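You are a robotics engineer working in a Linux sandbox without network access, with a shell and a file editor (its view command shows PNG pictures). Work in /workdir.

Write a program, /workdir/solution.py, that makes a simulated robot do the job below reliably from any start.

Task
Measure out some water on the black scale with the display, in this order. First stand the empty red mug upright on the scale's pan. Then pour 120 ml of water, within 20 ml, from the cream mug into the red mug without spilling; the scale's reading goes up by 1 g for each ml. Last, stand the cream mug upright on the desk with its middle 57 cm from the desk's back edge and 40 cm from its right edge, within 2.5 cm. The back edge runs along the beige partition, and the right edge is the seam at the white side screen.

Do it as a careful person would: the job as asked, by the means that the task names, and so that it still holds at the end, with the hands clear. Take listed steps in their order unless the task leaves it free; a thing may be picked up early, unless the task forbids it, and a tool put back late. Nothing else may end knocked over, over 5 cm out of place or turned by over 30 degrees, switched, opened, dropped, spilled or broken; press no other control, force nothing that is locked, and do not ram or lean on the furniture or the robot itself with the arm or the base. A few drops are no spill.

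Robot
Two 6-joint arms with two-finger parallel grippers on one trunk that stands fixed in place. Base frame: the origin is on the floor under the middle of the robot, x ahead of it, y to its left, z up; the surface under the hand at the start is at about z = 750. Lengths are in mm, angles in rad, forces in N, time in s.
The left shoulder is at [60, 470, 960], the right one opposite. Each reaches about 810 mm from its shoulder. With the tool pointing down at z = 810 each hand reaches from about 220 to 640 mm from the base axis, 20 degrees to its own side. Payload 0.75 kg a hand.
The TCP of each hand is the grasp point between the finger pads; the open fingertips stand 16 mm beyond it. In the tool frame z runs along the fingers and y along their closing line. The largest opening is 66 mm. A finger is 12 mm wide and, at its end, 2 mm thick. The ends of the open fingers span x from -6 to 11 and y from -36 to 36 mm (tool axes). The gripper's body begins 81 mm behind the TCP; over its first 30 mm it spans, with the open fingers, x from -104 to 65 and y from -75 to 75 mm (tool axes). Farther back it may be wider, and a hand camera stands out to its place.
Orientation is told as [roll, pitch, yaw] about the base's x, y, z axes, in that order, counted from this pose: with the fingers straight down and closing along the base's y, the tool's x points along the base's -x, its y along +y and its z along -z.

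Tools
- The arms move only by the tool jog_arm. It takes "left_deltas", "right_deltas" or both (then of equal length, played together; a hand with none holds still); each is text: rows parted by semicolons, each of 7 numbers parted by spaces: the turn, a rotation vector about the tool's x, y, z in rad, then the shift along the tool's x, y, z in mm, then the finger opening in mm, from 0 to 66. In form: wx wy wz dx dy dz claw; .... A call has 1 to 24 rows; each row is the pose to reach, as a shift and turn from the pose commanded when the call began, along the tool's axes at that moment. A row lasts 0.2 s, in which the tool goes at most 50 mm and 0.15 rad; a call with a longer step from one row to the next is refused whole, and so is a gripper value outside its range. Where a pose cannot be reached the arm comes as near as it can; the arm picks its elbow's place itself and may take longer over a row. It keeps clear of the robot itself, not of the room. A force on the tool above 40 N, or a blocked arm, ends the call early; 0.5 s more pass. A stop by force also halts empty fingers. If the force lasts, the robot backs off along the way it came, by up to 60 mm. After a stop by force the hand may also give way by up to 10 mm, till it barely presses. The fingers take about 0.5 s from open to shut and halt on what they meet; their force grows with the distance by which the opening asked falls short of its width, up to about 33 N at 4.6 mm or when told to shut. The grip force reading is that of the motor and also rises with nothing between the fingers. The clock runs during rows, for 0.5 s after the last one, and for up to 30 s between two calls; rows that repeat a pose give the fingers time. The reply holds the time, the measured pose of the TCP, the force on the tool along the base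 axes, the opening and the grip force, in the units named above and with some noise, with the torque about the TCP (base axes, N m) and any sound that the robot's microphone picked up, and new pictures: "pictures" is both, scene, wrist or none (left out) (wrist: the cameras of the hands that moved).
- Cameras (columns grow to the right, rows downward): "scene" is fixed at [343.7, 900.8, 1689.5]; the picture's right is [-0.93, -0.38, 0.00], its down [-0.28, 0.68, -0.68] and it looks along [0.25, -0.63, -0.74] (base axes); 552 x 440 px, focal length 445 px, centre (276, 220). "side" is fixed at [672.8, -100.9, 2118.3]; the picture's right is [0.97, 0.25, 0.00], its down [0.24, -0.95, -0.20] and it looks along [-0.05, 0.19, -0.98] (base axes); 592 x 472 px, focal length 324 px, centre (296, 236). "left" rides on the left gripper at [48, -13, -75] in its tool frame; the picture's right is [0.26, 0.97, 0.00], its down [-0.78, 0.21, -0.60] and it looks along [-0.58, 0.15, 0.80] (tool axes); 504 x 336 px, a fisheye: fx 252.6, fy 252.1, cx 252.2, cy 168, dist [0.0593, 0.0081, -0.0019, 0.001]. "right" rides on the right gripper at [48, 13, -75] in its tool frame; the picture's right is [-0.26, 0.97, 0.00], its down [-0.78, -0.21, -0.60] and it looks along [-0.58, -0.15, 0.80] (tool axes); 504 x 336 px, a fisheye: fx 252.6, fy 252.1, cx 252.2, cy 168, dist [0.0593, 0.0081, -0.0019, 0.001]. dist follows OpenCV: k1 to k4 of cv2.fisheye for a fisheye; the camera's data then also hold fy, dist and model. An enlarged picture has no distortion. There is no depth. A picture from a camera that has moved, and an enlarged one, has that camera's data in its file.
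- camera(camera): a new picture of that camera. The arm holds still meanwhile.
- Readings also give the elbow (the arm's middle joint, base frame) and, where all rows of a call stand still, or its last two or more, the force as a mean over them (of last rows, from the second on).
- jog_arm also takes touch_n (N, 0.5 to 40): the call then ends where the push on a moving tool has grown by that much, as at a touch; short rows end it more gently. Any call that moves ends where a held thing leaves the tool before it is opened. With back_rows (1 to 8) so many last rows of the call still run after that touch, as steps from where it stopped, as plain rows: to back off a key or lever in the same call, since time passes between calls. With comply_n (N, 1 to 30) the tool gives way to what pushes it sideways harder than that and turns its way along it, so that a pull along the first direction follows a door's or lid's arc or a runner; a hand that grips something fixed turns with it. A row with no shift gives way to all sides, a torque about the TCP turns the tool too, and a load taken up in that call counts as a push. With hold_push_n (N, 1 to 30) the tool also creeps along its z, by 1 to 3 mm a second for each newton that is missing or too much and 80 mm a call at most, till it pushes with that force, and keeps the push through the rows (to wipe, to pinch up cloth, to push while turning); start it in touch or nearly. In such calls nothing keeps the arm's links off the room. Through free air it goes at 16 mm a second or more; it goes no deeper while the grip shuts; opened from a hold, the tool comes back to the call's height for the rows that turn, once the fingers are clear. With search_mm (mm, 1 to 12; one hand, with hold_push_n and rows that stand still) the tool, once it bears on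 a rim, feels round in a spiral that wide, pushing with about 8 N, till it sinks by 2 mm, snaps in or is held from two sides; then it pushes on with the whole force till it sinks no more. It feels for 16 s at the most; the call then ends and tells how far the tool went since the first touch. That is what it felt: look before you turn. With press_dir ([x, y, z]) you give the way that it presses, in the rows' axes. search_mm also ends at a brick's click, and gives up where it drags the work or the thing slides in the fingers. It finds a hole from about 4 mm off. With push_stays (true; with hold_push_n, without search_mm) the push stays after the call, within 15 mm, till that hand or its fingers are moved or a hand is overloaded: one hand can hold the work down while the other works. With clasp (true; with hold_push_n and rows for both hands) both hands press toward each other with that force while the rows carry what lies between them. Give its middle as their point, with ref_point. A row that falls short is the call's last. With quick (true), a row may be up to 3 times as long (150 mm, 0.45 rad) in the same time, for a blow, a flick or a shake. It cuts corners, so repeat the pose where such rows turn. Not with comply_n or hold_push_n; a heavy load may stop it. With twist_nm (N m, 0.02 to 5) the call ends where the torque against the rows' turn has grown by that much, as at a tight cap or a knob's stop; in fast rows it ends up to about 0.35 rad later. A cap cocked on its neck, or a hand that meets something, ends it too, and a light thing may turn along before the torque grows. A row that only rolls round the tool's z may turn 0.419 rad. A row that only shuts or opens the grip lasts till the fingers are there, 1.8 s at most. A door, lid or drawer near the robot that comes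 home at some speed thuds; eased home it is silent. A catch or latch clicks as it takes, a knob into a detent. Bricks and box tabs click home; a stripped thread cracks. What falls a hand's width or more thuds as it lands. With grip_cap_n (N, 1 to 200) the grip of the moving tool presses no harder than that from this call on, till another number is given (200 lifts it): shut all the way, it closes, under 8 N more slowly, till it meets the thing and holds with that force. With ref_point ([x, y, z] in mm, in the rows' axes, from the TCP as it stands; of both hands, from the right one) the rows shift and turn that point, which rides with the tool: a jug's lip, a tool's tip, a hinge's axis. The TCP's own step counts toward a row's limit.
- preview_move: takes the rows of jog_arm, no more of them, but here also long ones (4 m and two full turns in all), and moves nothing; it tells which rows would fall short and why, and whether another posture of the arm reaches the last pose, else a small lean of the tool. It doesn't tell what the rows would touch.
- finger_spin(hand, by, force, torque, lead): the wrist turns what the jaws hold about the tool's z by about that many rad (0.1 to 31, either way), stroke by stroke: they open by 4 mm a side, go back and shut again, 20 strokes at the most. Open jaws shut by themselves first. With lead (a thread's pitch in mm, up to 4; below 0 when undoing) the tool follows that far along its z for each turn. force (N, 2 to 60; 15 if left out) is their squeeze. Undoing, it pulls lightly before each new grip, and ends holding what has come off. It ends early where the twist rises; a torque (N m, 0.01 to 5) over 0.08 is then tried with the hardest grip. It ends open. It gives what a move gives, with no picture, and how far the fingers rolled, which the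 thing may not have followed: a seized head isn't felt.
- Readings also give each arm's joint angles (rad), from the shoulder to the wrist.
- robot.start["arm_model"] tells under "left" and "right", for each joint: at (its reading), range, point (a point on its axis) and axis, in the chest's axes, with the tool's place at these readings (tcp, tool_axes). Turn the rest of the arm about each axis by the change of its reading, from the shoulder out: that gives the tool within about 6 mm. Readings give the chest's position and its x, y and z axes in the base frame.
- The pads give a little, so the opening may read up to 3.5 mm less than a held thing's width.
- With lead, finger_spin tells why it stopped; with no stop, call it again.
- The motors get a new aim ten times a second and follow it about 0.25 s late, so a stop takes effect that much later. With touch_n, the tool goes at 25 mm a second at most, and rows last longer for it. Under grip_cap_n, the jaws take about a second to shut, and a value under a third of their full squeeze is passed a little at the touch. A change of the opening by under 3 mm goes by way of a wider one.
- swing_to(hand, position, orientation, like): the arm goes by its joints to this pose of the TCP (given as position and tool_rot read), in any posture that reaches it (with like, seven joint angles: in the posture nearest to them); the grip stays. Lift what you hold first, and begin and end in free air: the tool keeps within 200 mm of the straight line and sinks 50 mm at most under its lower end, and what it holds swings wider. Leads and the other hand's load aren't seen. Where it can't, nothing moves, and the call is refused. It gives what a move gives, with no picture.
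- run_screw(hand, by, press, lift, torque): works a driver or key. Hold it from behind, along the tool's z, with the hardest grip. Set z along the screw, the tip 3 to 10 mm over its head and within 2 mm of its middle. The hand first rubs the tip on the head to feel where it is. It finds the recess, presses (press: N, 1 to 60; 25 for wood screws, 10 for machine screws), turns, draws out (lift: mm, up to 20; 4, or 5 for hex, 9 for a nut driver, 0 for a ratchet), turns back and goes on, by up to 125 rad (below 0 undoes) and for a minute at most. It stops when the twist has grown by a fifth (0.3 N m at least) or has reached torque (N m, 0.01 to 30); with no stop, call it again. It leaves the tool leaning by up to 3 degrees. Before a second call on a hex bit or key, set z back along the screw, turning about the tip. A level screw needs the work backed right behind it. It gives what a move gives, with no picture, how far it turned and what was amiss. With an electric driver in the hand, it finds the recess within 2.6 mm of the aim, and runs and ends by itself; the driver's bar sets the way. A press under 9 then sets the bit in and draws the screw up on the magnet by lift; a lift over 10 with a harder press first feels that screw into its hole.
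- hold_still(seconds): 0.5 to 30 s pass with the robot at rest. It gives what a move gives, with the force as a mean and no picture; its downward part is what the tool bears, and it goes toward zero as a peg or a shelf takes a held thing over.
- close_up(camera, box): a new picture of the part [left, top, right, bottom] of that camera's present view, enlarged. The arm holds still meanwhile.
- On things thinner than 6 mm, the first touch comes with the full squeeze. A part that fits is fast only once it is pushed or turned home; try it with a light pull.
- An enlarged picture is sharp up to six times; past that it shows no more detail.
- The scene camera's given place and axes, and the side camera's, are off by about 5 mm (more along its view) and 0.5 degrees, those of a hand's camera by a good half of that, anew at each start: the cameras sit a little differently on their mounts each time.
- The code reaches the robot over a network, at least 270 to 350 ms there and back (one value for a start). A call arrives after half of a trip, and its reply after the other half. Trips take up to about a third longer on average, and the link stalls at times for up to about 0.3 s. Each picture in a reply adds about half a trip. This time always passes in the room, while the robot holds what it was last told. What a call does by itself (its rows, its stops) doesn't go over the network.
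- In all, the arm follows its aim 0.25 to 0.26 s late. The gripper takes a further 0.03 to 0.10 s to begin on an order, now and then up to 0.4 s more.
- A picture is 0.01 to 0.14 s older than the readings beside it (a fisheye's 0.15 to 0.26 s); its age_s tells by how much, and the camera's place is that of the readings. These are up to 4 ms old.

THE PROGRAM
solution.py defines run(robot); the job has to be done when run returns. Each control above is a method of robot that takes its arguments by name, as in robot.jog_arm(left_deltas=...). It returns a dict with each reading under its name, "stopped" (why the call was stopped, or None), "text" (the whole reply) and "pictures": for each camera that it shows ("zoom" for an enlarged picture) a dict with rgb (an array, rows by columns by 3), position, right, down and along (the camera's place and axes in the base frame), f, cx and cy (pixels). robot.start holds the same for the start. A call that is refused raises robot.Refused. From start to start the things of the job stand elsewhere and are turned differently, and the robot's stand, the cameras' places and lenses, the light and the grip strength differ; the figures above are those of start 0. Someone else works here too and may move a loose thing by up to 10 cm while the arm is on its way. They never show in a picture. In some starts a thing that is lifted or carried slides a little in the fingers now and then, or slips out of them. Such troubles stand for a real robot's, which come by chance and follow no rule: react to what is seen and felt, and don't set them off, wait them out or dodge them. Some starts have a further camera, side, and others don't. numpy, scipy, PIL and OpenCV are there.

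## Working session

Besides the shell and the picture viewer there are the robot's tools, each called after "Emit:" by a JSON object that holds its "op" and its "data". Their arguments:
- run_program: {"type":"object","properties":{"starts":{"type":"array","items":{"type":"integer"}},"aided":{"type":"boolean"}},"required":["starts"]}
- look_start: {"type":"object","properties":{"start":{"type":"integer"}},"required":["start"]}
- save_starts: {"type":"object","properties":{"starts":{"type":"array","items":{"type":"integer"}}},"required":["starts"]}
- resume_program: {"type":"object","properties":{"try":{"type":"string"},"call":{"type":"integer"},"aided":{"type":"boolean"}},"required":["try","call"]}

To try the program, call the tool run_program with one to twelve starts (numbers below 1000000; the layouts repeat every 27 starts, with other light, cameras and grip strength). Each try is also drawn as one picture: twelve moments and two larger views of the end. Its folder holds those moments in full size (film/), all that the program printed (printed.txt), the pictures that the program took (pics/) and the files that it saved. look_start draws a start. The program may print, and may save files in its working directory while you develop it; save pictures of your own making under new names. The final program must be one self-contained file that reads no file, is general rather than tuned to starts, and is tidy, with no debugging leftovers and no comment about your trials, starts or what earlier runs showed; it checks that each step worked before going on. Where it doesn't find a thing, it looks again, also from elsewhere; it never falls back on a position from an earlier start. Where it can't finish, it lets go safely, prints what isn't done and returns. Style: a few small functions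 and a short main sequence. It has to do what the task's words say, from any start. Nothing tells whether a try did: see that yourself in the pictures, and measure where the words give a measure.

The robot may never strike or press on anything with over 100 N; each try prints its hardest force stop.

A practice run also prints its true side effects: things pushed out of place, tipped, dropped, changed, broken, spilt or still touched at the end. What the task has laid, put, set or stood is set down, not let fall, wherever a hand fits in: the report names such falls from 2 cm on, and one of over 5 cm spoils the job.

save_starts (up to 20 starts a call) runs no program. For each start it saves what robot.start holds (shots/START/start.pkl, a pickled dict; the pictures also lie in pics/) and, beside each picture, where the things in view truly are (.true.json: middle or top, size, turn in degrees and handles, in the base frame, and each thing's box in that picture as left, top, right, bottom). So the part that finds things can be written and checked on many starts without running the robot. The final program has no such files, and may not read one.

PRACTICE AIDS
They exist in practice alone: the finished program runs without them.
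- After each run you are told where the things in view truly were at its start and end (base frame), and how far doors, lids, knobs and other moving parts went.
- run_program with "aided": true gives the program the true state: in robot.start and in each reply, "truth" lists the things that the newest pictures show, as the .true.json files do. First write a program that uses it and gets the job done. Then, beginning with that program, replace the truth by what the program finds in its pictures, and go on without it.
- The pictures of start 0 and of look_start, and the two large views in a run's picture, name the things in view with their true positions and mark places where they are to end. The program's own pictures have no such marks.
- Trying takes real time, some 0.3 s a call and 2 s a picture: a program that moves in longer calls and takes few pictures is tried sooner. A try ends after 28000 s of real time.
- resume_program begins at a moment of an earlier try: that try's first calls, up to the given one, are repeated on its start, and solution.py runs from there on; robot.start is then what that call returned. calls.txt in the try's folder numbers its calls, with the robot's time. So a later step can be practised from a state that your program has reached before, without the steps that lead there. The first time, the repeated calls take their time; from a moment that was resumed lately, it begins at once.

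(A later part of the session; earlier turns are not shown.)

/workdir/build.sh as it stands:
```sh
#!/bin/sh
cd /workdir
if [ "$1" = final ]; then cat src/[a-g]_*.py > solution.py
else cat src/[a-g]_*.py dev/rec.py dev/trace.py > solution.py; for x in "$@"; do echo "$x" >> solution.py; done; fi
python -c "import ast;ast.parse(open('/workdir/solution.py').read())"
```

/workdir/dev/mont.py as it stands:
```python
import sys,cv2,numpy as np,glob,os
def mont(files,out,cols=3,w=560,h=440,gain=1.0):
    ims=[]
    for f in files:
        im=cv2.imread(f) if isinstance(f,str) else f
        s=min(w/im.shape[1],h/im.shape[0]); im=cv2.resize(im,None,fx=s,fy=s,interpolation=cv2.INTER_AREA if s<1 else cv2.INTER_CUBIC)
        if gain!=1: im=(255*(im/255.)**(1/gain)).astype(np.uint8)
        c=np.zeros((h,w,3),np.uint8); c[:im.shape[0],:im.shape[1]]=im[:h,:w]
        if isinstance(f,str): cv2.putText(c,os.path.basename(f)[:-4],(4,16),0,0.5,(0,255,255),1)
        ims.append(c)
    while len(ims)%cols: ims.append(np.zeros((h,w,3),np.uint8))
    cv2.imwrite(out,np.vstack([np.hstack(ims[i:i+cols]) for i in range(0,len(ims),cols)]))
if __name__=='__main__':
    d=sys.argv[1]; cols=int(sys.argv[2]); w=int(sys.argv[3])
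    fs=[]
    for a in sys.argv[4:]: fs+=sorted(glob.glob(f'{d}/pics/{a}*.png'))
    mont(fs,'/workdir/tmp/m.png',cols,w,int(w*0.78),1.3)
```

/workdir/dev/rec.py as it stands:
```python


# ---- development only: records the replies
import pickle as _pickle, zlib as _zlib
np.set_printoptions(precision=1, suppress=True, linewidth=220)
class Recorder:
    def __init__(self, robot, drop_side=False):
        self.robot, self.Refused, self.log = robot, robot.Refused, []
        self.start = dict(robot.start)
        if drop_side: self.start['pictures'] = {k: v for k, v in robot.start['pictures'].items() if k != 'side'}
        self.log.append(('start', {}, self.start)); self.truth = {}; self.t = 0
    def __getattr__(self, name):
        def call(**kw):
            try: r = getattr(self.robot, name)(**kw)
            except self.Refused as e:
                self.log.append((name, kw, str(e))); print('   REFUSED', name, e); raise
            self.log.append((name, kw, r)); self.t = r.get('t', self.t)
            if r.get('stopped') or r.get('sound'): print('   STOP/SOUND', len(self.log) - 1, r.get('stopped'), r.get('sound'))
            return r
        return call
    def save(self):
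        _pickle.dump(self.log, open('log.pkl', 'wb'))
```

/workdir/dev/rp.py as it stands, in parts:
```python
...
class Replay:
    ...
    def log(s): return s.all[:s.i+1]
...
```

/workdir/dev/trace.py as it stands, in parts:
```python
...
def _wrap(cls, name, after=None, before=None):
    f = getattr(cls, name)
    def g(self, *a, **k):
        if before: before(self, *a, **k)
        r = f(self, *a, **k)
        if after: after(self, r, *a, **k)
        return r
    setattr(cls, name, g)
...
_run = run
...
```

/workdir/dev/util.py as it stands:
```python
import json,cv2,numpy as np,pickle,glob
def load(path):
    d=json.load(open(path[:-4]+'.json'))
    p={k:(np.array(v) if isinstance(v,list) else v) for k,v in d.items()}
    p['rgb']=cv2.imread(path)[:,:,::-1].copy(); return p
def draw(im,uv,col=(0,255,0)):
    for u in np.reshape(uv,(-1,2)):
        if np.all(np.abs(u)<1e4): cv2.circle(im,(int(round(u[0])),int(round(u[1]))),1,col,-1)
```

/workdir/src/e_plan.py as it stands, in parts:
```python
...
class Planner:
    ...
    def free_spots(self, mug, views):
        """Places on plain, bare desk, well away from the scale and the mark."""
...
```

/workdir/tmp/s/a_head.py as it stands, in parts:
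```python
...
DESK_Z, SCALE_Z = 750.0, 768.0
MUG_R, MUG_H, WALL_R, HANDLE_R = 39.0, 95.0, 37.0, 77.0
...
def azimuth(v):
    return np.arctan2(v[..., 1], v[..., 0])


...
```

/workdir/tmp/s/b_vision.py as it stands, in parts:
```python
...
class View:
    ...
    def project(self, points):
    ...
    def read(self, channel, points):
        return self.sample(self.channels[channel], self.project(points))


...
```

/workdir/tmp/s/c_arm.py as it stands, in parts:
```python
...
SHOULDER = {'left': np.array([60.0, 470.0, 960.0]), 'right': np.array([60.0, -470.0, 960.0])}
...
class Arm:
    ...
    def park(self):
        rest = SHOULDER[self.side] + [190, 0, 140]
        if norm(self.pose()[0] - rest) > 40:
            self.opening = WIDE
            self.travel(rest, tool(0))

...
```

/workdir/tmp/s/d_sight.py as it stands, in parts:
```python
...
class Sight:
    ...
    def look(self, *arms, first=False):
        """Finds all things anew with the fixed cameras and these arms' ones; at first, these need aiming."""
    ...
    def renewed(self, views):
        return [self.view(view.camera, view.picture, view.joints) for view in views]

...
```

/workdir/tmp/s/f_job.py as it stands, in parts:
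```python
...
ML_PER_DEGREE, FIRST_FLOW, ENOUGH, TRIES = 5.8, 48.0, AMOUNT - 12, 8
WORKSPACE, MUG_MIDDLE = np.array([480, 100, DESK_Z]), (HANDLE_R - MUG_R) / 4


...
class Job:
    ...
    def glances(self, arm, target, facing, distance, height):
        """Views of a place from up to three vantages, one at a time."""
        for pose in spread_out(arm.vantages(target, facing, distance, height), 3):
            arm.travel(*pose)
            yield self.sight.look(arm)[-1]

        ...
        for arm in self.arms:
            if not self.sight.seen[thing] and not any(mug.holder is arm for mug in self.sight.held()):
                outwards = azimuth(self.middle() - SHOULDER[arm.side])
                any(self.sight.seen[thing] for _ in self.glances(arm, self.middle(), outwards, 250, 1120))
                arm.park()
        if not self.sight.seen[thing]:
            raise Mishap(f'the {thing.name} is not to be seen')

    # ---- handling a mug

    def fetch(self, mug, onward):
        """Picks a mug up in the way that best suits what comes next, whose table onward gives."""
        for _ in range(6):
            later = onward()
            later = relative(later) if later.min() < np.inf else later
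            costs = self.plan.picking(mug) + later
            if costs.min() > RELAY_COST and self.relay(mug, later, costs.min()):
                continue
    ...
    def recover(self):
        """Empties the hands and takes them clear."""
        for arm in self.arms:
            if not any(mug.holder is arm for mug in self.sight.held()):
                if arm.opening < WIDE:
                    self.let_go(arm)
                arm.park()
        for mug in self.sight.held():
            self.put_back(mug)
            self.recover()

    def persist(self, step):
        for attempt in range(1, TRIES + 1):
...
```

Emit:
{"op": "run_program", "data": {"starts": [110,90,108,124,117,136,137,135], "aided": true}}

```text
start 110: the program ran to its end; ended at 484 s after 236 calls; force stops 0; side effects: none; picture: runs/034_start110/film.png
truly, at the start (base frame, mm): mug middle [382.0, 31.0, 797.0], turned 73.0 degrees; post scale pan top [612.0, 53.0, 768.0], turned -135.0 degrees; mug middle [513.0, -187.0, 797.0], turned -135.0 degrees; spare desk top [757.0, -35.0, 750.0], turned -135.0 degrees; post scale tare button middle [499.0, 88.0, 769.0], slid to -0.0 (shut 0.0, open 2.0); usb stick middle [297.0, -113.0, 754.0], turned -95.0 degrees; eraser middle [366.0, -210.0, 756.0], turned -135.0 degrees; post scale middle [599.0, 66.0, 759.0], turned -135.0 degrees
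truly, at the end (base frame, mm): mug middle [612.0, 73.0, 815.0], turned 29.0 degrees; post scale pan top [612.0, 53.0, 768.0], turned -135.0 degrees; mug middle [483.0, -47.0, 797.0], turned 145.0 degrees; spare desk top [757.0, -35.0, 750.0], turned -135.0 degrees; front left aerial middle [379.0, -656.0, 799.0], turned to 63.7 degrees (shut 0.0, open 75.0); router power plug middle [298.0, -689.0, 777.0], turned -144.0 degrees; sticky note middle [287.0, -760.0, 814.0], turned -133.0 degrees; left aerial middle [382.0, -755.0, 835.0], turned to -11.8 degrees (shut 0.0, open -75.0); network plug middle [216.0, -740.0, 779.0], turned -144.0 degrees; front right aerial middle [158.0, -789.0, 820.0], turned to -16.2 degrees (shut 0.0, open -75.0); wi-fi button middle [238.0, -796.0, 814.0], slid to -0.0 (shut 0.0, open 2.0); eraser middle [366.0, -210.0, 756.0], turned -135.0 degrees; rear left aerial middle [414.0, -777.0, 824.0], turned to -0.4 degrees (shut 0.0, open 75.0)
truly, parts that move: post scale tare button slides from 0 (shut) to 2 (open) mm: -0 at the start, -0 to -0 on the way, -0 at the end; front left aerial turns from 0 (shut) to 75 (open) degrees: 63.7 at the start, 63.7 to 63.7 on the way, 63.7 at the end; left aerial turns from 0 (shut) to -75 (open) degrees: -11.8 at the start, -11.8 to -11.8 on the way, -11.8 at the end; front right aerial turns from 0 (shut) to -75 (open) degrees: -16.2 at the start, -16.2 to -16.2 on the way, -16.2 at the end; rear left aerial turns from 0 (shut) to 75 (open) degrees: -0.4 at the start, -0.4 to -0.4 on the way, -0.4 at the end; wi-fi button slides from 0 (shut) to 2 (open) mm: -0 at the start, -0 to -0 on the way, -0 at the end
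Trying again, since the cream mug is sliding out of the fingers.
Trying again, since the left hand cannot set the cream mug down at [496. -57. 750.].
Done: standing the red mug on the scale.
Done: pouring 120 ml (108 ml weighed).
Done: standing the cream mug on its mark.

start 90: the program ran to its end; ended at 457 s after 233 calls; force stops 0; side effects: none; picture: runs/034_start90/film.png
truly, at the start (base frame, mm): mug middle [377.0, -2.0, 797.0], turned 163.0 degrees; post scale pan top [600.0, 64.0, 768.0], turned -135.0 degrees; mug middle [431.0, -127.0, 797.0], turned -135.0 degrees; spare desk top [757.0, -35.0, 750.0], turned -135.0 degrees; eraser middle [354.0, -199.0, 756.0], turned -135.0 degrees; usb stick middle [297.0, -113.0, 754.0], turned -95.0 degrees; post scale tare button middle [488.0, 99.0, 769.0], slid to -0.0 (shut 0.0, open 2.0); memo sheet middle [594.0, -410.0, 750.0], its own corners [[559.0, -287.0, 750.0], [466.0, -402.0, 750.0], [629.0, -534.0, 751.0], [722.0, -419.0, 751.0]], 100% lying open
truly, at the end (base frame, mm): mug middle [572.0, 75.0, 815.0], turned 180.0 degrees; post scale pan top [600.0, 64.0, 768.0], turned -135.0 degrees; mug middle [486.0, -57.0, 797.0], turned -111.0 degrees; spare desk top [757.0, -35.0, 750.0], turned -135.0 degrees; front left aerial middle [379.0, -656.0, 799.0], turned to 63.7 degrees (shut 0.0, open 75.0); router power plug middle [298.0, -689.0, 777.0], turned -144.0 degrees; sticky note middle [287.0, -760.0, 814.0], turned -133.0 degrees; left aerial middle [382.0, -755.0, 835.0], turned to -11.8 degrees (shut 0.0, open -75.0); network plug middle [216.0, -740.0, 779.0], turned -144.0 degrees; wi-fi button middle [238.0, -796.0, 814.0], slid to -0.0 (shut 0.0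, open 2.0); front right aerial middle [158.0, -789.0, 820.0], turned to -16.2 degrees (shut 0.0, open -75.0); rear left aerial middle [414.0, -777.0, 824.0], turned to -0.4 degrees (shut 0.0, open 75.0); eraser middle [354.0, -199.0, 756.0], turned -135.0 degrees; pairing button middle [216.0, -813.0, 814.0], slid to -0.0 (shut 0.0, open 2.0)
truly, parts that move: post scale tare button slides from 0 (shut) to 2 (open) mm: -0 at the start, -0 to -0 on the way, -0 at the end; front left aerial turns from 0 (shut) to 75 (open) degrees: 63.7 at the start, 63.7 to 63.7 on the way, 63.7 at the end; router power button slides from 0 (shut) to 2 (open) mm: -0 at the start, -0 to -0 on the way, -0 at the end; left aerial turns from 0 (shut) to -75 (open) degrees: -11.8 at the start, -11.8 to -11.8 on the way, -11.8 at the end; wi-fi button slides from 0 (shut) to 2 (open) mm: -0 at the start, -0 to -0 on the way, -0 at the end; front right aerial turns from 0 (shut) to -75 (open) degrees: -16.2 at the start, -16.2 to -16.2 on the way, -16.2 at the end; rear left aerial turns from 0 (shut) to 75 (open) degrees: -0.4 at the start, -0.4 to -0.4 on the way, -0.4 at the end; pairing button slides from 0 (shut) to 2 (open) mm: -0 at the start, -0 to -0 on the way, -0 at the end
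Trying again, since the left hand cannot set the cream mug down at [498. -58. 750.].
Done: standing the red mug on the scale.
Done: pouring 120 ml (114 ml weighed).
Done: standing the cream mug on its mark.

start 108: the program ran to its end; ended at 385 s after 207 calls; force stops 0; side effects: none; picture: runs/034_start108/film.png
truly, at the start (base frame, mm): mug middle [470.0, 107.0, 797.0], turned -16.0 degrees; post scale pan top [672.0, 134.0, 768.0], turned -135.0 degrees; mug middle [545.0, -117.0, 797.0], turned -135.0 degrees; spare desk top [827.0, 35.0, 750.0], turned -135.0 degrees; usb stick middle [368.0, -42.0, 754.0], turned -95.0 degrees; eraser middle [426.0, -129.0, 756.0], turned -135.0 degrees; post scale tare button middle [559.0, 169.0, 769.0], slid to -0.0 (shut 0.0, open 2.0); post scale middle [659.0, 147.0, 759.0], turned -135.0 degrees
truly, at the end (base frame, mm): mug middle [671.0, 151.0, 815.0], turned 33.0 degrees; post scale pan top [672.0, 134.0, 768.0], turned -135.0 degrees; mug middle [556.0, 4.0, 797.0], turned -64.0 degrees; spare desk top [827.0, 35.0, 750.0], turned -135.0 degrees; router power plug middle [368.0, -618.0, 777.0], turned -144.0 degrees; front right aerial middle [229.0, -719.0, 820.0], turned to -16.2 degrees (shut 0.0, open -75.0); sticky note middle [358.0, -689.0, 814.0], turned -133.0 degrees; network plug middle [286.0, -669.0, 779.0], turned -144.0 degrees; front left aerial middle [450.0, -585.0, 799.0], turned to 63.7 degrees (shut 0.0, open 75.0); pairing button middle [286.0, -742.0, 814.0], slid to -0.0 (shut 0.0, open 2.0); left aerial middle [452.0, -684.0, 835.0], turned to -11.8 degrees (shut 0.0, open -75.0); rear left aerial middle [485.0, -706.0, 824.0], turned to -0.4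 degrees (shut 0.0, open 75.0); wireless router middle [374.0, -747.0, 782.0], turned -144.0 degrees; right aerial middle [262.0, -811.0, 824.0], turned to -5.1 degrees (shut 0.0, open -75.0)
truly, parts that move: post scale tare button slides from 0 (shut) to 2 (open) mm: -0 at the start, -0 to -0 on the way, -0 at the end; front right aerial turns from 0 (shut) to -75 (open) degrees: -16.2 at the start, -16.2 to -16.2 on the way, -16.2 at the end; front left aerial turns from 0 (shut) to 75 (open) degrees: 63.7 at the start, 63.7 to 63.7 on the way, 63.7 at the end; wi-fi button slides from 0 (shut) to 2 (open) mm: -0 at the start, -0 to -0 on the way, -0 at the end; left aerial turns from 0 (shut) to -75 (open) degrees: -11.8 at the start, -11.8 to -11.8 on the way, -11.8 at the end; pairing button slides from 0 (shut) to 2 (open) mm: -0 at the start, -0 to -0 on the way, -0 at the end; rear left aerial turns from 0 (shut) to 75 (open) degrees: -0.4 at the start, -0.4 to -0.4 on the way, -0.4 at the end; right aerial turns from 0 (shut) to -75 (open) degrees: -5.1 at the start, -5.1 to -5.1 on the way, -5.1 at the end
Done: standing the red mug on the scale.
Done: pouring 120 ml (111 ml weighed).
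Done: standing the cream mug on its mark.

start 124: the program ran to its end; ended at 374 s after 199 calls; force stops 0; side effects: none; picture: runs/034_start124/film.png
truly, at the start (base frame, mm): mug middle [401.0, 30.0, 797.0], turned -62.0 degrees; post scale pan top [611.0, 54.0, 768.0], turned -135.0 degrees; mug middle [489.0, -209.0, 797.0], turned -135.0 degrees; spare desk top [757.0, -35.0, 750.0], turned -135.0 degrees; usb stick middle [297.0, -113.0, 754.0], turned -95.0 degrees; eraser middle [365.0, -209.0, 756.0], turned -135.0 degrees; post scale tare button middle [499.0, 88.0, 769.0], slid to -0.0 (shut 0.0, open 2.0)
truly, at the end (base frame, mm): mug middle [608.0, 65.0, 815.0], turned 12.0 degrees; post scale pan top [611.0, 54.0, 768.0], turned -135.0 degrees; mug middle [484.0, -62.0, 797.0], turned -99.0 degrees; spare desk top [757.0, -35.0, 750.0], turned -135.0 degrees; front left aerial middle [379.0, -656.0, 799.0], turned to 63.7 degrees (shut 0.0, open 75.0); router power plug middle [298.0, -689.0, 777.0], turned -144.0 degrees; sticky note middle [287.0, -760.0, 814.0], turned -133.0 degrees; left aerial middle [382.0, -755.0, 835.0], turned to -11.8 degrees (shut 0.0, open -75.0); network plug middle [216.0, -740.0, 779.0], turned -144.0 degrees; front right aerial middle [158.0, -789.0, 820.0], turned to -16.2 degrees (shut 0.0, open -75.0); wi-fi button middle [238.0, -796.0, 814.0], slid to -0.0 (shut 0.0, open 2.0); pairing button middle [216.0, -813.0, 814.0], slid to -0.0 (shut 0.0, open 2.0); rear left aerial middle [414.0, -777.0, 824.0], turned to -0.4 degrees (shut 0.0, open 75.0); eraser middle [365.0, -209.0, 756.0], turned -135.0 degrees
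truly, parts that move: post scale tare button slides from 0 (shut) to 2 (open) mm: -0 at the start, -0 to -0 on the way, -0 at the end; front left aerial turns from 0 (shut) to 75 (open) degrees: 63.7 at the start, 63.7 to 63.7 on the way, 63.7 at the end; router power button slides from 0 (shut) to 2 (open) mm: -0 at the start, -0 to -0 on the way, -0 at the end; left aerial turns from 0 (shut) to -75 (open) degrees: -11.8 at the start, -11.8 to -11.8 on the way, -11.8 at the end; wi-fi button slides from 0 (shut) to 2 (open) mm: -0 at the start, -0 to -0 on the way, -0 at the end; front right aerial turns from 0 (shut) to -75 (open) degrees: -16.2 at the start, -16.2 to -16.2 on the way, -16.2 at the end; rear left aerial turns from 0 (shut) to 75 (open) degrees: -0.4 at the start, -0.4 to -0.4 on the way, -0.4 at the end; pairing button slides from 0 (shut) to 2 (open) mm: -0 at the start, -0 to -0 on the way, -0 at the end
Done: standing the red mug on the scale.
Done: pouring 120 ml (124 ml weighed).
Done: standing the cream mug on its mark.

start 117: the program ran to its end; ended at 172 s after 83 calls; force stops 0; side effects: none; picture: runs/034_start117/film.png
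truly, at the start (base frame, mm): mug middle [377.0, -2.0, 797.0], turned 163.0 degrees; post scale pan top [600.0, 64.0, 768.0], turned -135.0 degrees; mug middle [431.0, -127.0, 797.0], turned -135.0 degrees; spare desk top [757.0, -35.0, 750.0], turned -135.0 degrees; usb stick middle [297.0, -113.0, 754.0], turned -95.0 degrees; eraser middle [354.0, -199.0, 756.0], turned -135.0 degrees; post scale tare button middle [488.0, 99.0, 769.0], slid to -0.0 (shut 0.0, open 2.0)
truly, at the end (base frame, mm): mug middle [577.0, 92.0, 815.0], turned 114.0 degrees; post scale pan top [600.0, 64.0, 768.0], turned -135.0 degrees; mug middle [431.0, -127.0, 797.0], turned -135.0 degrees; spare desk top [757.0, -35.0, 750.0], turned -135.0 degrees; front left aerial middle [379.0, -656.0, 799.0], turned to 63.7 degrees (shut 0.0, open 75.0); router power plug middle [298.0, -689.0, 777.0], turned -144.0 degrees; left aerial middle [382.0, -755.0, 835.0], turned to -11.8 degrees (shut 0.0, open -75.0); sticky note middle [287.0, -760.0, 814.0], turned -133.0 degrees; network plug middle [216.0, -740.0, 779.0], turned -144.0 degrees; wi-fi button middle [238.0, -796.0, 814.0], slid to -0.0 (shut 0.0, open 2.0); front right aerial middle [158.0, -789.0, 820.0], turned to -16.2 degrees (shut 0.0, open -75.0); rear left aerial middle [414.0, -777.0, 824.0], turned to -0.4 degrees (shut 0.0, open 75.0)
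truly, parts that move: post scale tare button slides from 0 (shut) to 2 (open) mm: -0 at the start, -0 to -0 on the way, -0 at the end; front left aerial turns from 0 (shut) to 75 (open) degrees: 63.7 at the start, 63.7 to 63.7 on the way, 63.7 at the end; router power button slides from 0 (shut) to 2 (open) mm: -0 at the start, -0 to -0 on the way, -0 at the end; left aerial turns from 0 (shut) to -75 (open) degrees: -11.8 at the start, -11.8 to -11.8 on the way, -11.8 at the end; wi-fi button slides from 0 (shut) to 2 (open) mm: -0 at the start, -0 to -0 on the way, -0 at the end; front right aerial turns from 0 (shut) to -75 (open) degrees: -16.2 at the start, -16.2 to -16.2 on the way, -16.2 at the end; rear left aerial turns from 0 (shut) to 75 (open) degrees: -0.4 at the start, -0.4 to -0.4 on the way, -0.4 at the end
Giving up, since there is no way to take the cream mug.
Done: standing the red mug on the scale.
Not done: pouring 120 ml (0 ml weighed).
Not done: standing the cream mug on its mark.

start 136: the program ran to its end; ended at 164 s after 84 calls; force stops 0; side effects: none; picture: runs/034_start136/film.png
truly, at the start (base frame, mm): mug middle [425.0, 11.0, 797.0], turned 39.0 degrees; post scale pan top [592.0, 73.0, 768.0], turned -135.0 degrees; mug middle [528.0, -158.0, 797.0], turned -135.0 degrees; spare desk top [757.0, -35.0, 750.0], turned -135.0 degrees; post scale tare button middle [479.0, 108.0, 769.0], slid to -0.0 (shut 0.0, open 2.0); eraser middle [346.0, -190.0, 756.0], turned -135.0 degrees; usb stick middle [297.0, -113.0, 754.0], turned -95.0 degrees; post scale middle [579.0, 86.0, 759.0], turned -135.0 degrees
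truly, at the end (base frame, mm): mug middle [585.0, 98.0, 815.0], turned 58.0 degrees; post scale pan top [592.0, 73.0, 768.0], turned -135.0 degrees; mug middle [528.0, -158.0, 797.0], turned -135.0 degrees; spare desk top [757.0, -35.0, 750.0], turned -135.0 degrees; front left aerial middle [379.0, -656.0, 799.0], turned to 63.7 degrees (shut 0.0, open 75.0); router power plug middle [298.0, -689.0, 777.0], turned -144.0 degrees; sticky note middle [287.0, -760.0, 814.0], turned -133.0 degrees; left aerial middle [382.0, -755.0, 835.0], turned to -11.8 degrees (shut 0.0, open -75.0); network plug middle [216.0, -740.0, 779.0], turned -144.0 degrees; front right aerial middle [158.0, -789.0, 820.0], turned to -16.2 degrees (shut 0.0, open -75.0); wi-fi button middle [238.0, -796.0, 814.0], slid to -0.0 (shut 0.0, open 2.0); rear left aerial middle [414.0, -777.0, 824.0], turned to -0.4 degrees (shut 0.0, open 75.0); pairing button middle [216.0, -813.0, 814.0], slid to -0.0 (shut 0.0, open 2.0)
truly, parts that move: post scale tare button slides from 0 (shut) to 2 (open) mm: -0 at the start, -0 to -0 on the way, -0 at the end; front left aerial turns from 0 (shut) to 75 (open) degrees: 63.7 at the start, 63.7 to 63.7 on the way, 63.7 at the end; left aerial turns from 0 (shut) to -75 (open) degrees: -11.8 at the start, -11.8 to -11.8 on the way, -11.8 at the end; wi-fi button slides from 0 (shut) to 2 (open) mm: -0 at the start, -0 to -0 on the way, -0 at the end; front right aerial turns from 0 (shut) to -75 (open) degrees: -16.2 at the start, -16.2 to -16.2 on the way, -16.2 at the end; rear left aerial turns from 0 (shut) to 75 (open) degrees: -0.4 at the start, -0.4 to -0.4 on the way, -0.4 at the end; pairing button slides from 0 (shut) to 2 (open) mm: -0 at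 the start, -0 to -0 on the way, -0 at the end
Giving up, since there is no way to take the cream mug.
Done: standing the red mug on the scale.
Not done: pouring 120 ml (0 ml weighed).
Not done: standing the cream mug on its mark.

start 137: the program ran to its end; ended at 222 s after 112 calls; force stops 0; side effects: none; picture: runs/034_start137/film.png
truly, at the start (base frame, mm): mug middle [382.0, 31.0, 797.0], turned 73.0 degrees; post scale pan top [612.0, 53.0, 768.0], turned -135.0 degrees; mug middle [513.0, -187.0, 797.0], turned -135.0 degrees; spare desk top [757.0, -35.0, 750.0], turned -135.0 degrees; post scale tare button middle [499.0, 88.0, 769.0], slid to -0.0 (shut 0.0, open 2.0); usb stick middle [297.0, -113.0, 754.0], turned -95.0 degrees; eraser middle [366.0, -210.0, 756.0], turned -135.0 degrees; post scale middle [599.0, 66.0, 759.0], turned -135.0 degrees
truly, at the end (base frame, mm): mug middle [611.0, 72.0, 815.0], turned 34.0 degrees; post scale pan top [612.0, 53.0, 768.0], turned -135.0 degrees; mug middle [513.0, -187.0, 797.0], turned -135.0 degrees; spare desk top [757.0, -35.0, 750.0], turned -135.0 degrees; front left aerial middle [379.0, -656.0, 799.0], turned to 63.7 degrees (shut 0.0, open 75.0); router power plug middle [298.0, -689.0, 777.0], turned -144.0 degrees; sticky note middle [287.0, -760.0, 814.0], turned -133.0 degrees; network plug middle [216.0, -740.0, 779.0], turned -144.0 degrees; front right aerial middle [158.0, -789.0, 820.0], turned to -16.2 degrees (shut 0.0, open -75.0); wi-fi button middle [238.0, -796.0, 814.0], slid to -0.0 (shut 0.0, open 2.0); eraser middle [366.0, -210.0, 756.0], turned -135.0 degrees
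truly, parts that move: post scale tare button slides from 0 (shut) to 2 (open) mm: -0 at the start, -0 to -0 on the way, -0 at the end; front left aerial turns from 0 (shut) to 75 (open) degrees: 63.7 at the start, 63.7 to 63.7 on the way, 63.7 at the end; left aerial turns from 0 (shut) to -75 (open) degrees: -11.8 at the start, -11.8 to -11.8 on the way, -11.8 at the end; front right aerial turns from 0 (shut) to -75 (open) degrees: -16.2 at the start, -16.2 to -16.2 on the way, -16.2 at the end; rear left aerial turns from 0 (shut) to 75 (open) degrees: -0.4 at the start, -0.4 to -0.4 on the way, -0.4 at the end; wi-fi button slides from 0 (shut) to 2 (open) mm: -0 at the start, -0 to -0 on the way, -0 at the end
Giving up, since there is no way to take the cream mug.
Done: standing the red mug on the scale.
Not done: pouring 120 ml (0 ml weighed).
Not done: standing the cream mug on its mark.

start 135: the program ran to its end; ended at 468 s after 242 calls; force stops 0; side effects: none; picture: runs/034_start135/film.png
truly, at the start (base frame, mm): mug middle [470.0, 107.0, 797.0], turned -16.0 degrees; post scale pan top [672.0, 134.0, 768.0], turned -135.0 degrees; mug middle [545.0, -117.0, 797.0], turned -135.0 degrees; spare desk top [827.0, 36.0, 750.0], turned -135.0 degrees; usb stick middle [368.0, -42.0, 754.0], turned -95.0 degrees; eraser middle [426.0, -129.0, 756.0], turned -135.0 degrees; post scale tare button middle [559.0, 169.0, 769.0], slid to -0.0 (shut 0.0, open 2.0)
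truly, at the end (base frame, mm): mug middle [669.0, 151.0, 815.0], turned 30.0 degrees; post scale pan top [672.0, 134.0, 768.0], turned -135.0 degrees; mug middle [562.0, 1.0, 797.0], turned -65.0 degrees; spare desk top [827.0, 36.0, 750.0], turned -135.0 degrees; front right aerial middle [229.0, -719.0, 820.0], turned to -16.2 degrees (shut 0.0, open -75.0); router power plug middle [368.0, -618.0, 777.0], turned -144.0 degrees; sticky note middle [358.0, -689.0, 814.0], turned -133.0 degrees; network plug middle [287.0, -669.0, 779.0], turned -144.0 degrees; front left aerial middle [450.0, -585.0, 799.0], turned to 63.7 degrees (shut 0.0, open 75.0); left aerial middle [452.0, -684.0, 835.0], turned to -11.8 degrees (shut 0.0, open -75.0); rear left aerial middle [485.0, -706.0, 824.0], turned to -0.4 degrees (shut 0.0, open 75.0); wireless router middle [374.0, -746.0, 782.0], turned -144.0 degrees; right aerial middle [262.0, -811.0, 824.0], turned to -5.1 degrees (shut 0.0, open -75.0)
truly, parts that move: post scale tare button slides from 0 (shut) to 2 (open) mm: -0 at the start, -0 to -0 on the way, -0 at the end; front right aerial turns from 0 (shut) to -75 (open) degrees: -16.2 at the start, -16.2 to -16.2 on the way, -16.2 at the end; router power button slides from 0 (shut) to 2 (open) mm: -0 at the start, -0 to -0 on the way, -0 at the end; front left aerial turns from 0 (shut) to 75 (open) degrees: 63.7 at the start, 63.7 to 63.7 on the way, 63.7 at the end; wi-fi button slides from 0 (shut) to 2 (open) mm: -0 at the start, -0 to -0 on the way, -0 at the end; left aerial turns from 0 (shut) to -75 (open) degrees: -11.8 at the start, -11.8 to -11.8 on the way, -11.8 at the end; pairing button slides from 0 (shut) to 2 (open) mm: -0 at the start, -0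 to -0 on the way, -0 at the end; rear left aerial turns from 0 (shut) to 75 (open) degrees: -0.4 at the start, -0.4 to -0.4 on the way, -0.4 at the end
Trying again, since the left hand cannot set the cream mug down at [566.  20. 750.].
Done: standing the red mug on the scale.
Done: pouring 120 ml (122 ml weighed).
Done: standing the cream mug on its mark.
```

```bash
cd /workdir/dev; for s in 117 136 137; do tail -8 ../runs/034_start$s/trace.txt | cut -c1-170; done; cat > spots.py <<'E'
"""Replays a run to the relay and draws the free spots"""
import sys; sys.argv,args=[sys.argv[0],sys.argv[1]],sys.argv[2:]
exec(open('/workdir/dev/rp.py').read().split("if __name__")[0])
def aft2(pl,sp,mug,views):
    v=views[0]; im=v.picture['rgb'][:,:,::-1].copy(); draw(im,v.project(sp),(0,0,255)) if len(sp) else 0; print(_J['robot'].i,len(sp),sp[sp[:,0]<520,:2].round().astype(int).tolist()); cv2.imwrite('/workdir/tmp/sp_'+sys.argv[1]+'.png',im)
    pickle.dump(([(v.channels,v.picture,v.mount.p,v.mount.R) for v in views],[(t.p,t.R) for t in pl.sight.things+[pl.sight.desk]]),open('/workdir/tmp/sp_'+sys.argv[1]+'.pkl','wb')); raise Done
_wrap(Planner,'free_spots',aft2)
robot=_J['robot']=Replay(run_dir+'/log.pkl')
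try: _run(robot)
except Done: pass
E
for s in 117 136 137 110; do python spots.py 034_start$s & [ $s = 136 ] && wait; done; wait; python -c "
from mont import mont; import cv2
mont([cv2.imread(f'/workdir/tmp/sp_034_start{s}.png') for s in (117,136,137,110)],'/workdir/tmp/m.png',2,552,440,1.3)"
```

```text
[ 77 t=  159] look sc le | scale sc [ 7 -6  0]| red mug sc [ 5 -8  0] h6| cream mug scle [ 4 -7  0] h-5 | play l [ 0.  -0.  -0.   0.1 -0.   0. ]
[ 78 t=  159] look sc | scale sc [ 7 -6  0]| red mug sc [ 5 -8  0] h6| cream mug  [ 4 -7  0] h-5
[ 81 t=  169] look sc | scale sc [ 7 -6  0]| red mug sc [ 5 -8  0] h6| cream mug sc [ 4 -6  0] h-5
[ 81 t=  169] relay False inf
[ 81 t=  169] !!! Failure there is no way to take the cream mug
[ 82 t=  169] look sc | scale sc [ 7 -6 -1]| red mug sc [ 5 -8  0] h6| cream mug sc [ 4 -6  0] h-5
[ 83 t=  169] look sc | scale sc [ 7 -6 -1]| red mug sc [ 5 -8  0] h6| cream mug sc [ 4 -6  0] h-5
[ 83 t=  169] END poured 0 mark [496.6 -65.8 749.8]
[ 77 t=  150] look sc le | scale sc [7 5 0]| red mug lesc [6 8 0] h2| cream mug lesc [5 5 0] h-5 | play l [-0.   0.1  0.   0.1 -0.1 -0.2]
[ 78 t=  150] look sc | scale sc [7 5 0]| red mug sc [8 9 0] h2| cream mug sc [5 5 0] h-5
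[ 82 t=  161] look sc | scale sc [7 5 0]| red mug sc [7 9 0] h2| cream mug sc [4 5 1] h-5
[ 82 t=  161] relay False inf
[ 82 t=  161] !!! Failure there is no way to take the cream mug
[ 83 t=  161] look sc | scale sc [7 5 0]| red mug sc [7 9 0] h2| cream mug sc [4 5 1] h-5
[ 84 t=  161] look sc | scale sc [7 5 0]| red mug sc [7 9 0] h2| cream mug sc [4 5 1] h-5
[ 84 t=  161] END poured 0 mark [493.5 -53.3 749.9]
[102 t=  198] look sc | scale sc [5 9 0]| red mug sc [ 7 13  0] h1| cream mug  [3 7 1] h-0
[105 t=  208] look sc | scale sc [5 9 0]| red mug sc [ 7 13  0] h1| cream mug  [3 7 1] h-0
[105 t=  208] relay False inf
[105 t=  208] !!! Failure there is no way to take the cream mug
[106 t=  208] look sc | scale sc [5 9 0]| red mug sc [ 7 13  0] h1| cream mug  [3 7 1] h-0
[107 t=  208] look sc | scale sc [5 9 0]| red mug sc [ 7 13  0] h1| cream mug  [3 7 1] h-0
[111 t=  217] look sc le | scale lesc [ 6 10  0]| red mug lesc [ 7 12  0] h1| cream mug lesc [3 8 1] h-5 | play l [-0.  -0.  -0.   0.   0.   0.1]
[112 t=  222] END poured 0 mark [488.2 -44.4 749.9]
81 31 [[409, -362], [431, -341], [409, -405]]
82 30 [[490, -265]]
70 48 [[369, -55], [391, -34], [412, -13], [434, 8], [261, -202], [390, -77], [412, -56], [261, -245], [282, -224], [390, -119], [411, -98], [282, -266], [432, -119], [303, -288], [324, -309], [345, -331], [366, -310], [366, -352], [387, -331], [409, -310], [387, -374], [408, -353], [430, -332], [408, -395]]
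105 17 []
```

View /workdir/tmp/m.png

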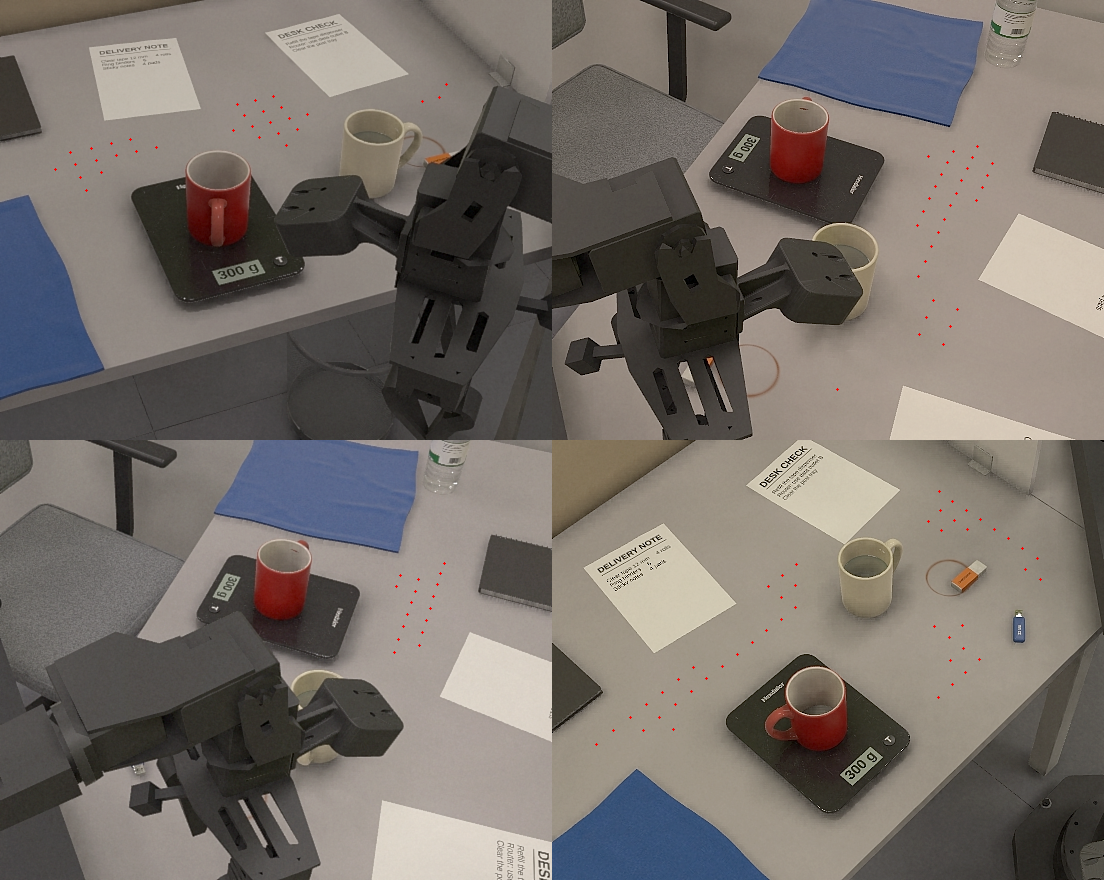

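```bash
cd /workdir/dev; cat > spots2.py <<'E'
"""Replays a run's survey and draws the free spots in the hand views"""
import sys; sys.argv,args=[sys.argv[0],sys.argv[1]],sys.argv[2:]
exec(open('/workdir/dev/rp.py').read().split("if __name__")[0])
allv=[]
_wrap(Sight,'look',lambda s,views,*a,**k: allv.extend(v for v in views if v.camera in s.arms))
def aft2(job,r):
    ims=[]
    for v in job.sight.renewed(allv):
        sp=job.plan.free_spots(job.cream,[v]); im=v.picture['rgb'][:,:,::-1].copy()
        if len(sp): draw(im,v.project(sp),(0,0,255))
        ims.append(im)
    pickle.dump([ims[i] for i in (0,1,3,4)],open('/workdir/tmp/sp_'+sys.argv[1]+'.pkl','wb')); raise Done
_wrap(Job,'survey',aft2)
robot=_J['robot']=Replay(run_dir+'/log.pkl')
try: _run(robot)
except Done: pass
E
for s in 117 136 137; do python spots2.py 034_start$s & [ $s = 136 ] && wait; done; wait; python -c "
from mont import mont; import cv2,pickle
mont(sum([pickle.load(open(f'/workdir/tmp/sp_034_start{s}.pkl','rb')) for s in (117,136,137)],[]),'/workdir/tmp/m.png',4,420,280,1.3)"
```

```text
(no output)
```

View /workdir/tmp/m.png

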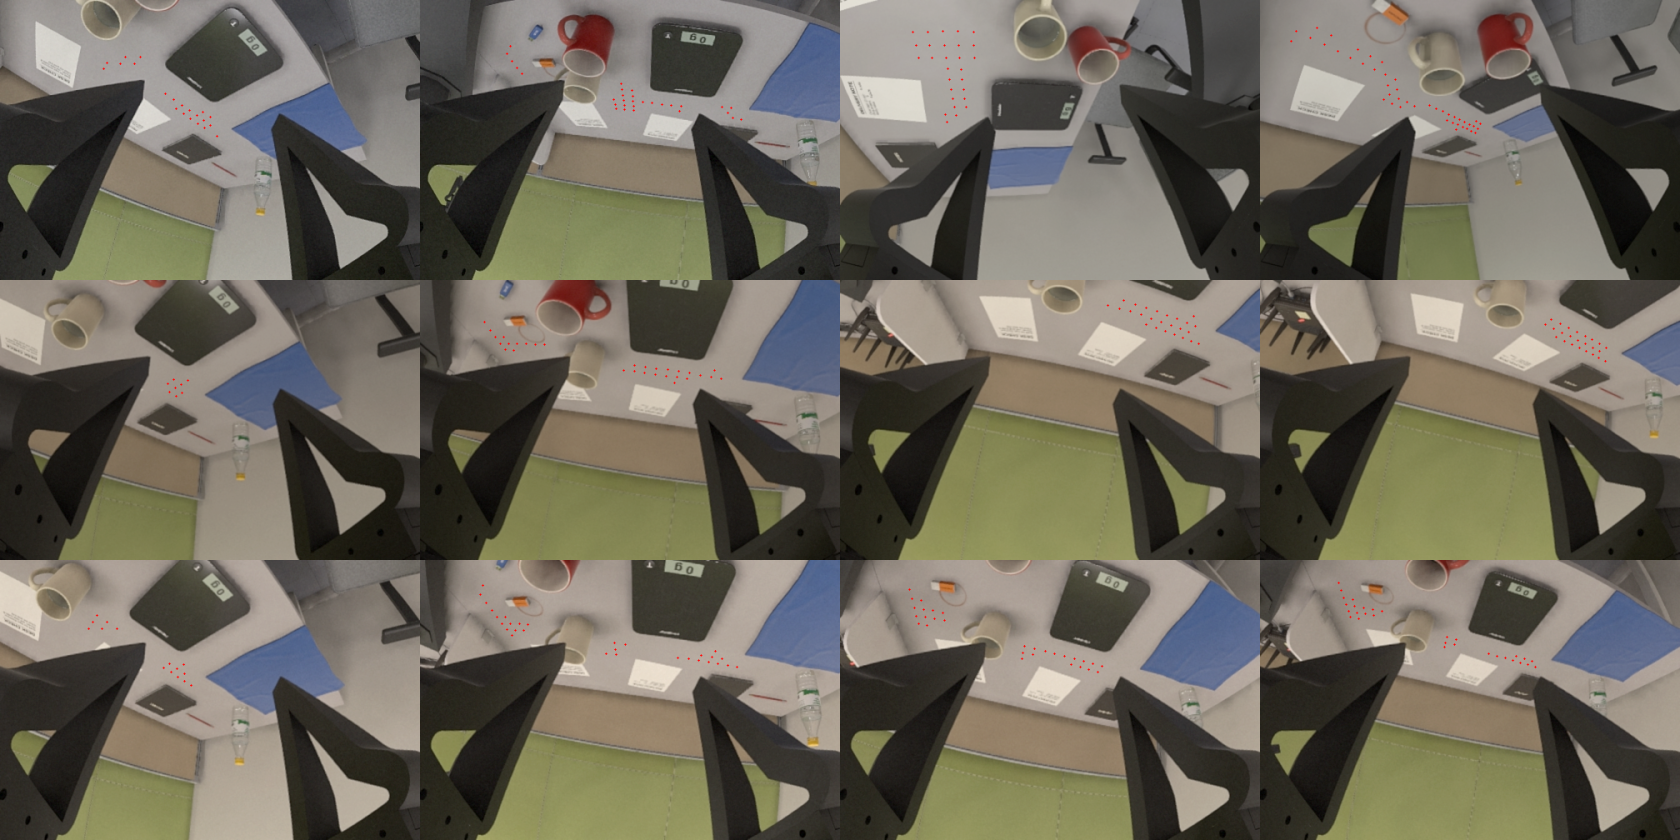

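```bash
cd /workdir; python - <<'E'
p='src/f_job.py'; s=open(p).read()
s=s.replace('''        self.recover()
        spots = self.plan.free_spots(mug, self.sight.look())
''','''        spots = self.plan.free_spots(mug, self.overview())
''')
s=s.replace('''    # ---- handling a mug
''','''    def overview(self):
        """Views of the part of the desk that both hands reach, from each hand and from the fixed cameras."""
        self.recover()
        views = []
        for arm in self.arms:
            outwards = azimuth(HANDOVER - SHOULDER[arm.side])
            views += itertools.islice(self.glances(arm, HANDOVER, outwards, 150, 1120), 1)
            arm.park()
        return views + self.sight.look()

    # ---- handling a mug
''')
s=s.replace('''WORKSPACE, MUG_MIDDLE = np.array([480, 100, DESK_Z]), (HANDLE_R - MUG_R) / 4
''','''WORKSPACE, HANDOVER = np.array([[480, 100, DESK_Z], [380, 0, DESK_Z]])
MUG_MIDDLE = (HANDLE_R - MUG_R) / 4
''')
open(p,'w').write(s)
E
./build.sh "DROP_SIDE=True"; cd dev; python sum.py 034 | cut -c1-250; grep -n "cannot set" -B6 -A14 ../runs/034_start90/trace.txt | cut -c1-230 | sed 's/| play.*//'
```

```text
034_start90 seam5.0 Rl45 Cr30 Cl45 300 B67.0/63.4 403 B66.3/66.3 414 [187 !!! Mishap the left hand cannot set the cream mug down at [498. -58. 750.] Cr30 t=  456] goal [8. 8.] (bbox 5, axis 21)
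034_start108 seam7.3 Rl45 Cr38 Cl45 300 B67.0/67.0 411 HIGH t=  384] goal [ 1. -1.] (bbox 11, axis 8)
034_start110 seam5.2 Rl45 Cr15 Cl45 [118 !!! Mishap the cream mug is sliding out of the fingers Cl45 300 B67.0/65.2 408 [188 !!! Mishap the left hand cannot set the cream mug down at [496. -57. 750.] Cr30 t=  483] goal [10.  4.] (bbox 9, axis 17)
034_start117 seam2.7 Rl45 [ 81 !!! Failure there is no way to take the cream mug t=  169] goal [-44. -64.] (bbox 87, axis 68)
034_start124 seam5.2 Rl45 Cr15 Cl45 300 B67.0/67.0 406 B69.4/69.2 424 t=  373] goal [4. 4.] (bbox 6, axis 14)
034_start135 seam5.1 Rl45 Cr38 Cl45 300 B67.0/67.0 403 B69.9/69.9 422 [193 !!! Mishap the left hand cannot set the cream mug down at [566.  20. 750.] Cl45 t=  467] goal [ 7. -4.] (bbox 17, axis 5)
034_start136 seam3.3 Rl38 [ 82 !!! Failure there is no way to take the cream mug t=  161] goal [ 53. -95.] (bbox 112, axis 107)
034_start137 seam1.9 seam2.4 Rl45 [105 !!! Failure there is no way to take the cream mug t=  222] goal [  38. -124.] (bbox 135, axis 126)
63-[170 t=  322] BURST 63.4 66.3
64-[176 t=  332] look sc le ri | scale scri [10 -4 -1]| red mug scri [ 9 -3  1] h-5| cream mug scleri [11  2 -5] h17 tilt 46.1/47 hold r37 bite8 lean27 roll4 gap 5.2 raw 7 
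65-[176 t=  332] reached 66.3
66-[179 t=  336] display right (414, np.float32(0.945629))
67-[182 t=  340] display right (414, np.float32(0.9451312))
68-[182 t=  340] WEIGH 414
69:[187 t=  362] !!! Mishap the left hand cannot set the cream mug down at [498. -58. 750.]
70-[188 t=  364] route [[485, 56, 805], [414, -11, 805], [414, -11, 770]]
71-[191 t=  374] SET cream mug [414.4 -10.6 749.8] handle -60
72-[192 t=  376] settle left [377.4  -7.2 849.2] [-0.1  0.1  0.2] [ 0.2  0.  -0.1] elbow 1.28 M 1.2
73-[200 t=  395] look sc | scale sc [10 -4 -1]| red mug sc [ 9 -4  1] h-5| cream mug sc [ 8 -4  0] h-1
74-[205 t=  406] look sc ri | scale sc [10 -4 -1]| red mug risc [ 9 -4  1] h-5| cream mug risc [ 8 -5  0] h-1 
75-[209 t=  412] look sc ri | scale risc [10 -4 -1]| red mug risc [ 9 -4  1] h-5| cream mug risc [10 -4  1] h4 
76-[209 t=  412] TAKE cream right [377.8  -3.9 823.1] lean 30 facing -265 grip-handle -106
77-[210 t=  415] settle right [377.8  -3.9 865.1] [-0.2  0.6  0.8] [0.1 0.  0.1] elbow 1.41 M 0.92
78-[213 t=  422] lifted [-0.3 -0.5 33.4] M 1.17
79-[216 t=  424] look sc ri | scale sc [10 -4 -1]| red mug risc [ 9 -4  1] h-5| cream mug scri [ 9 -5  0] h1 tilt 2.6/2 hold r37 bite20 lean-27 roll4 gap 7.6 raw 21 
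80-[216 t=  424] route [[412, -5, 787], [501, -50, 787], [501, -50, 787]]
81-[220 t=  431] look sc ri | scale sc [10 -4 -1]| red mug sc [ 8 -4  1] h-5| cream mug scri [ 8 -8 -4] h1 tilt 1.0/1 hold r36 bite19 lean-27 roll3 gap 7.6 raw 16 
82-[220 t=  431] SET cream mug [501.3 -49.6 749.8] handle -110
83-[221 t=  434] settle right [470.7 -29.9 837.3] [-2.1 -0.3 -0.8] [-0.1  0.3  0.4] elbow 1.28 M 1.25
```

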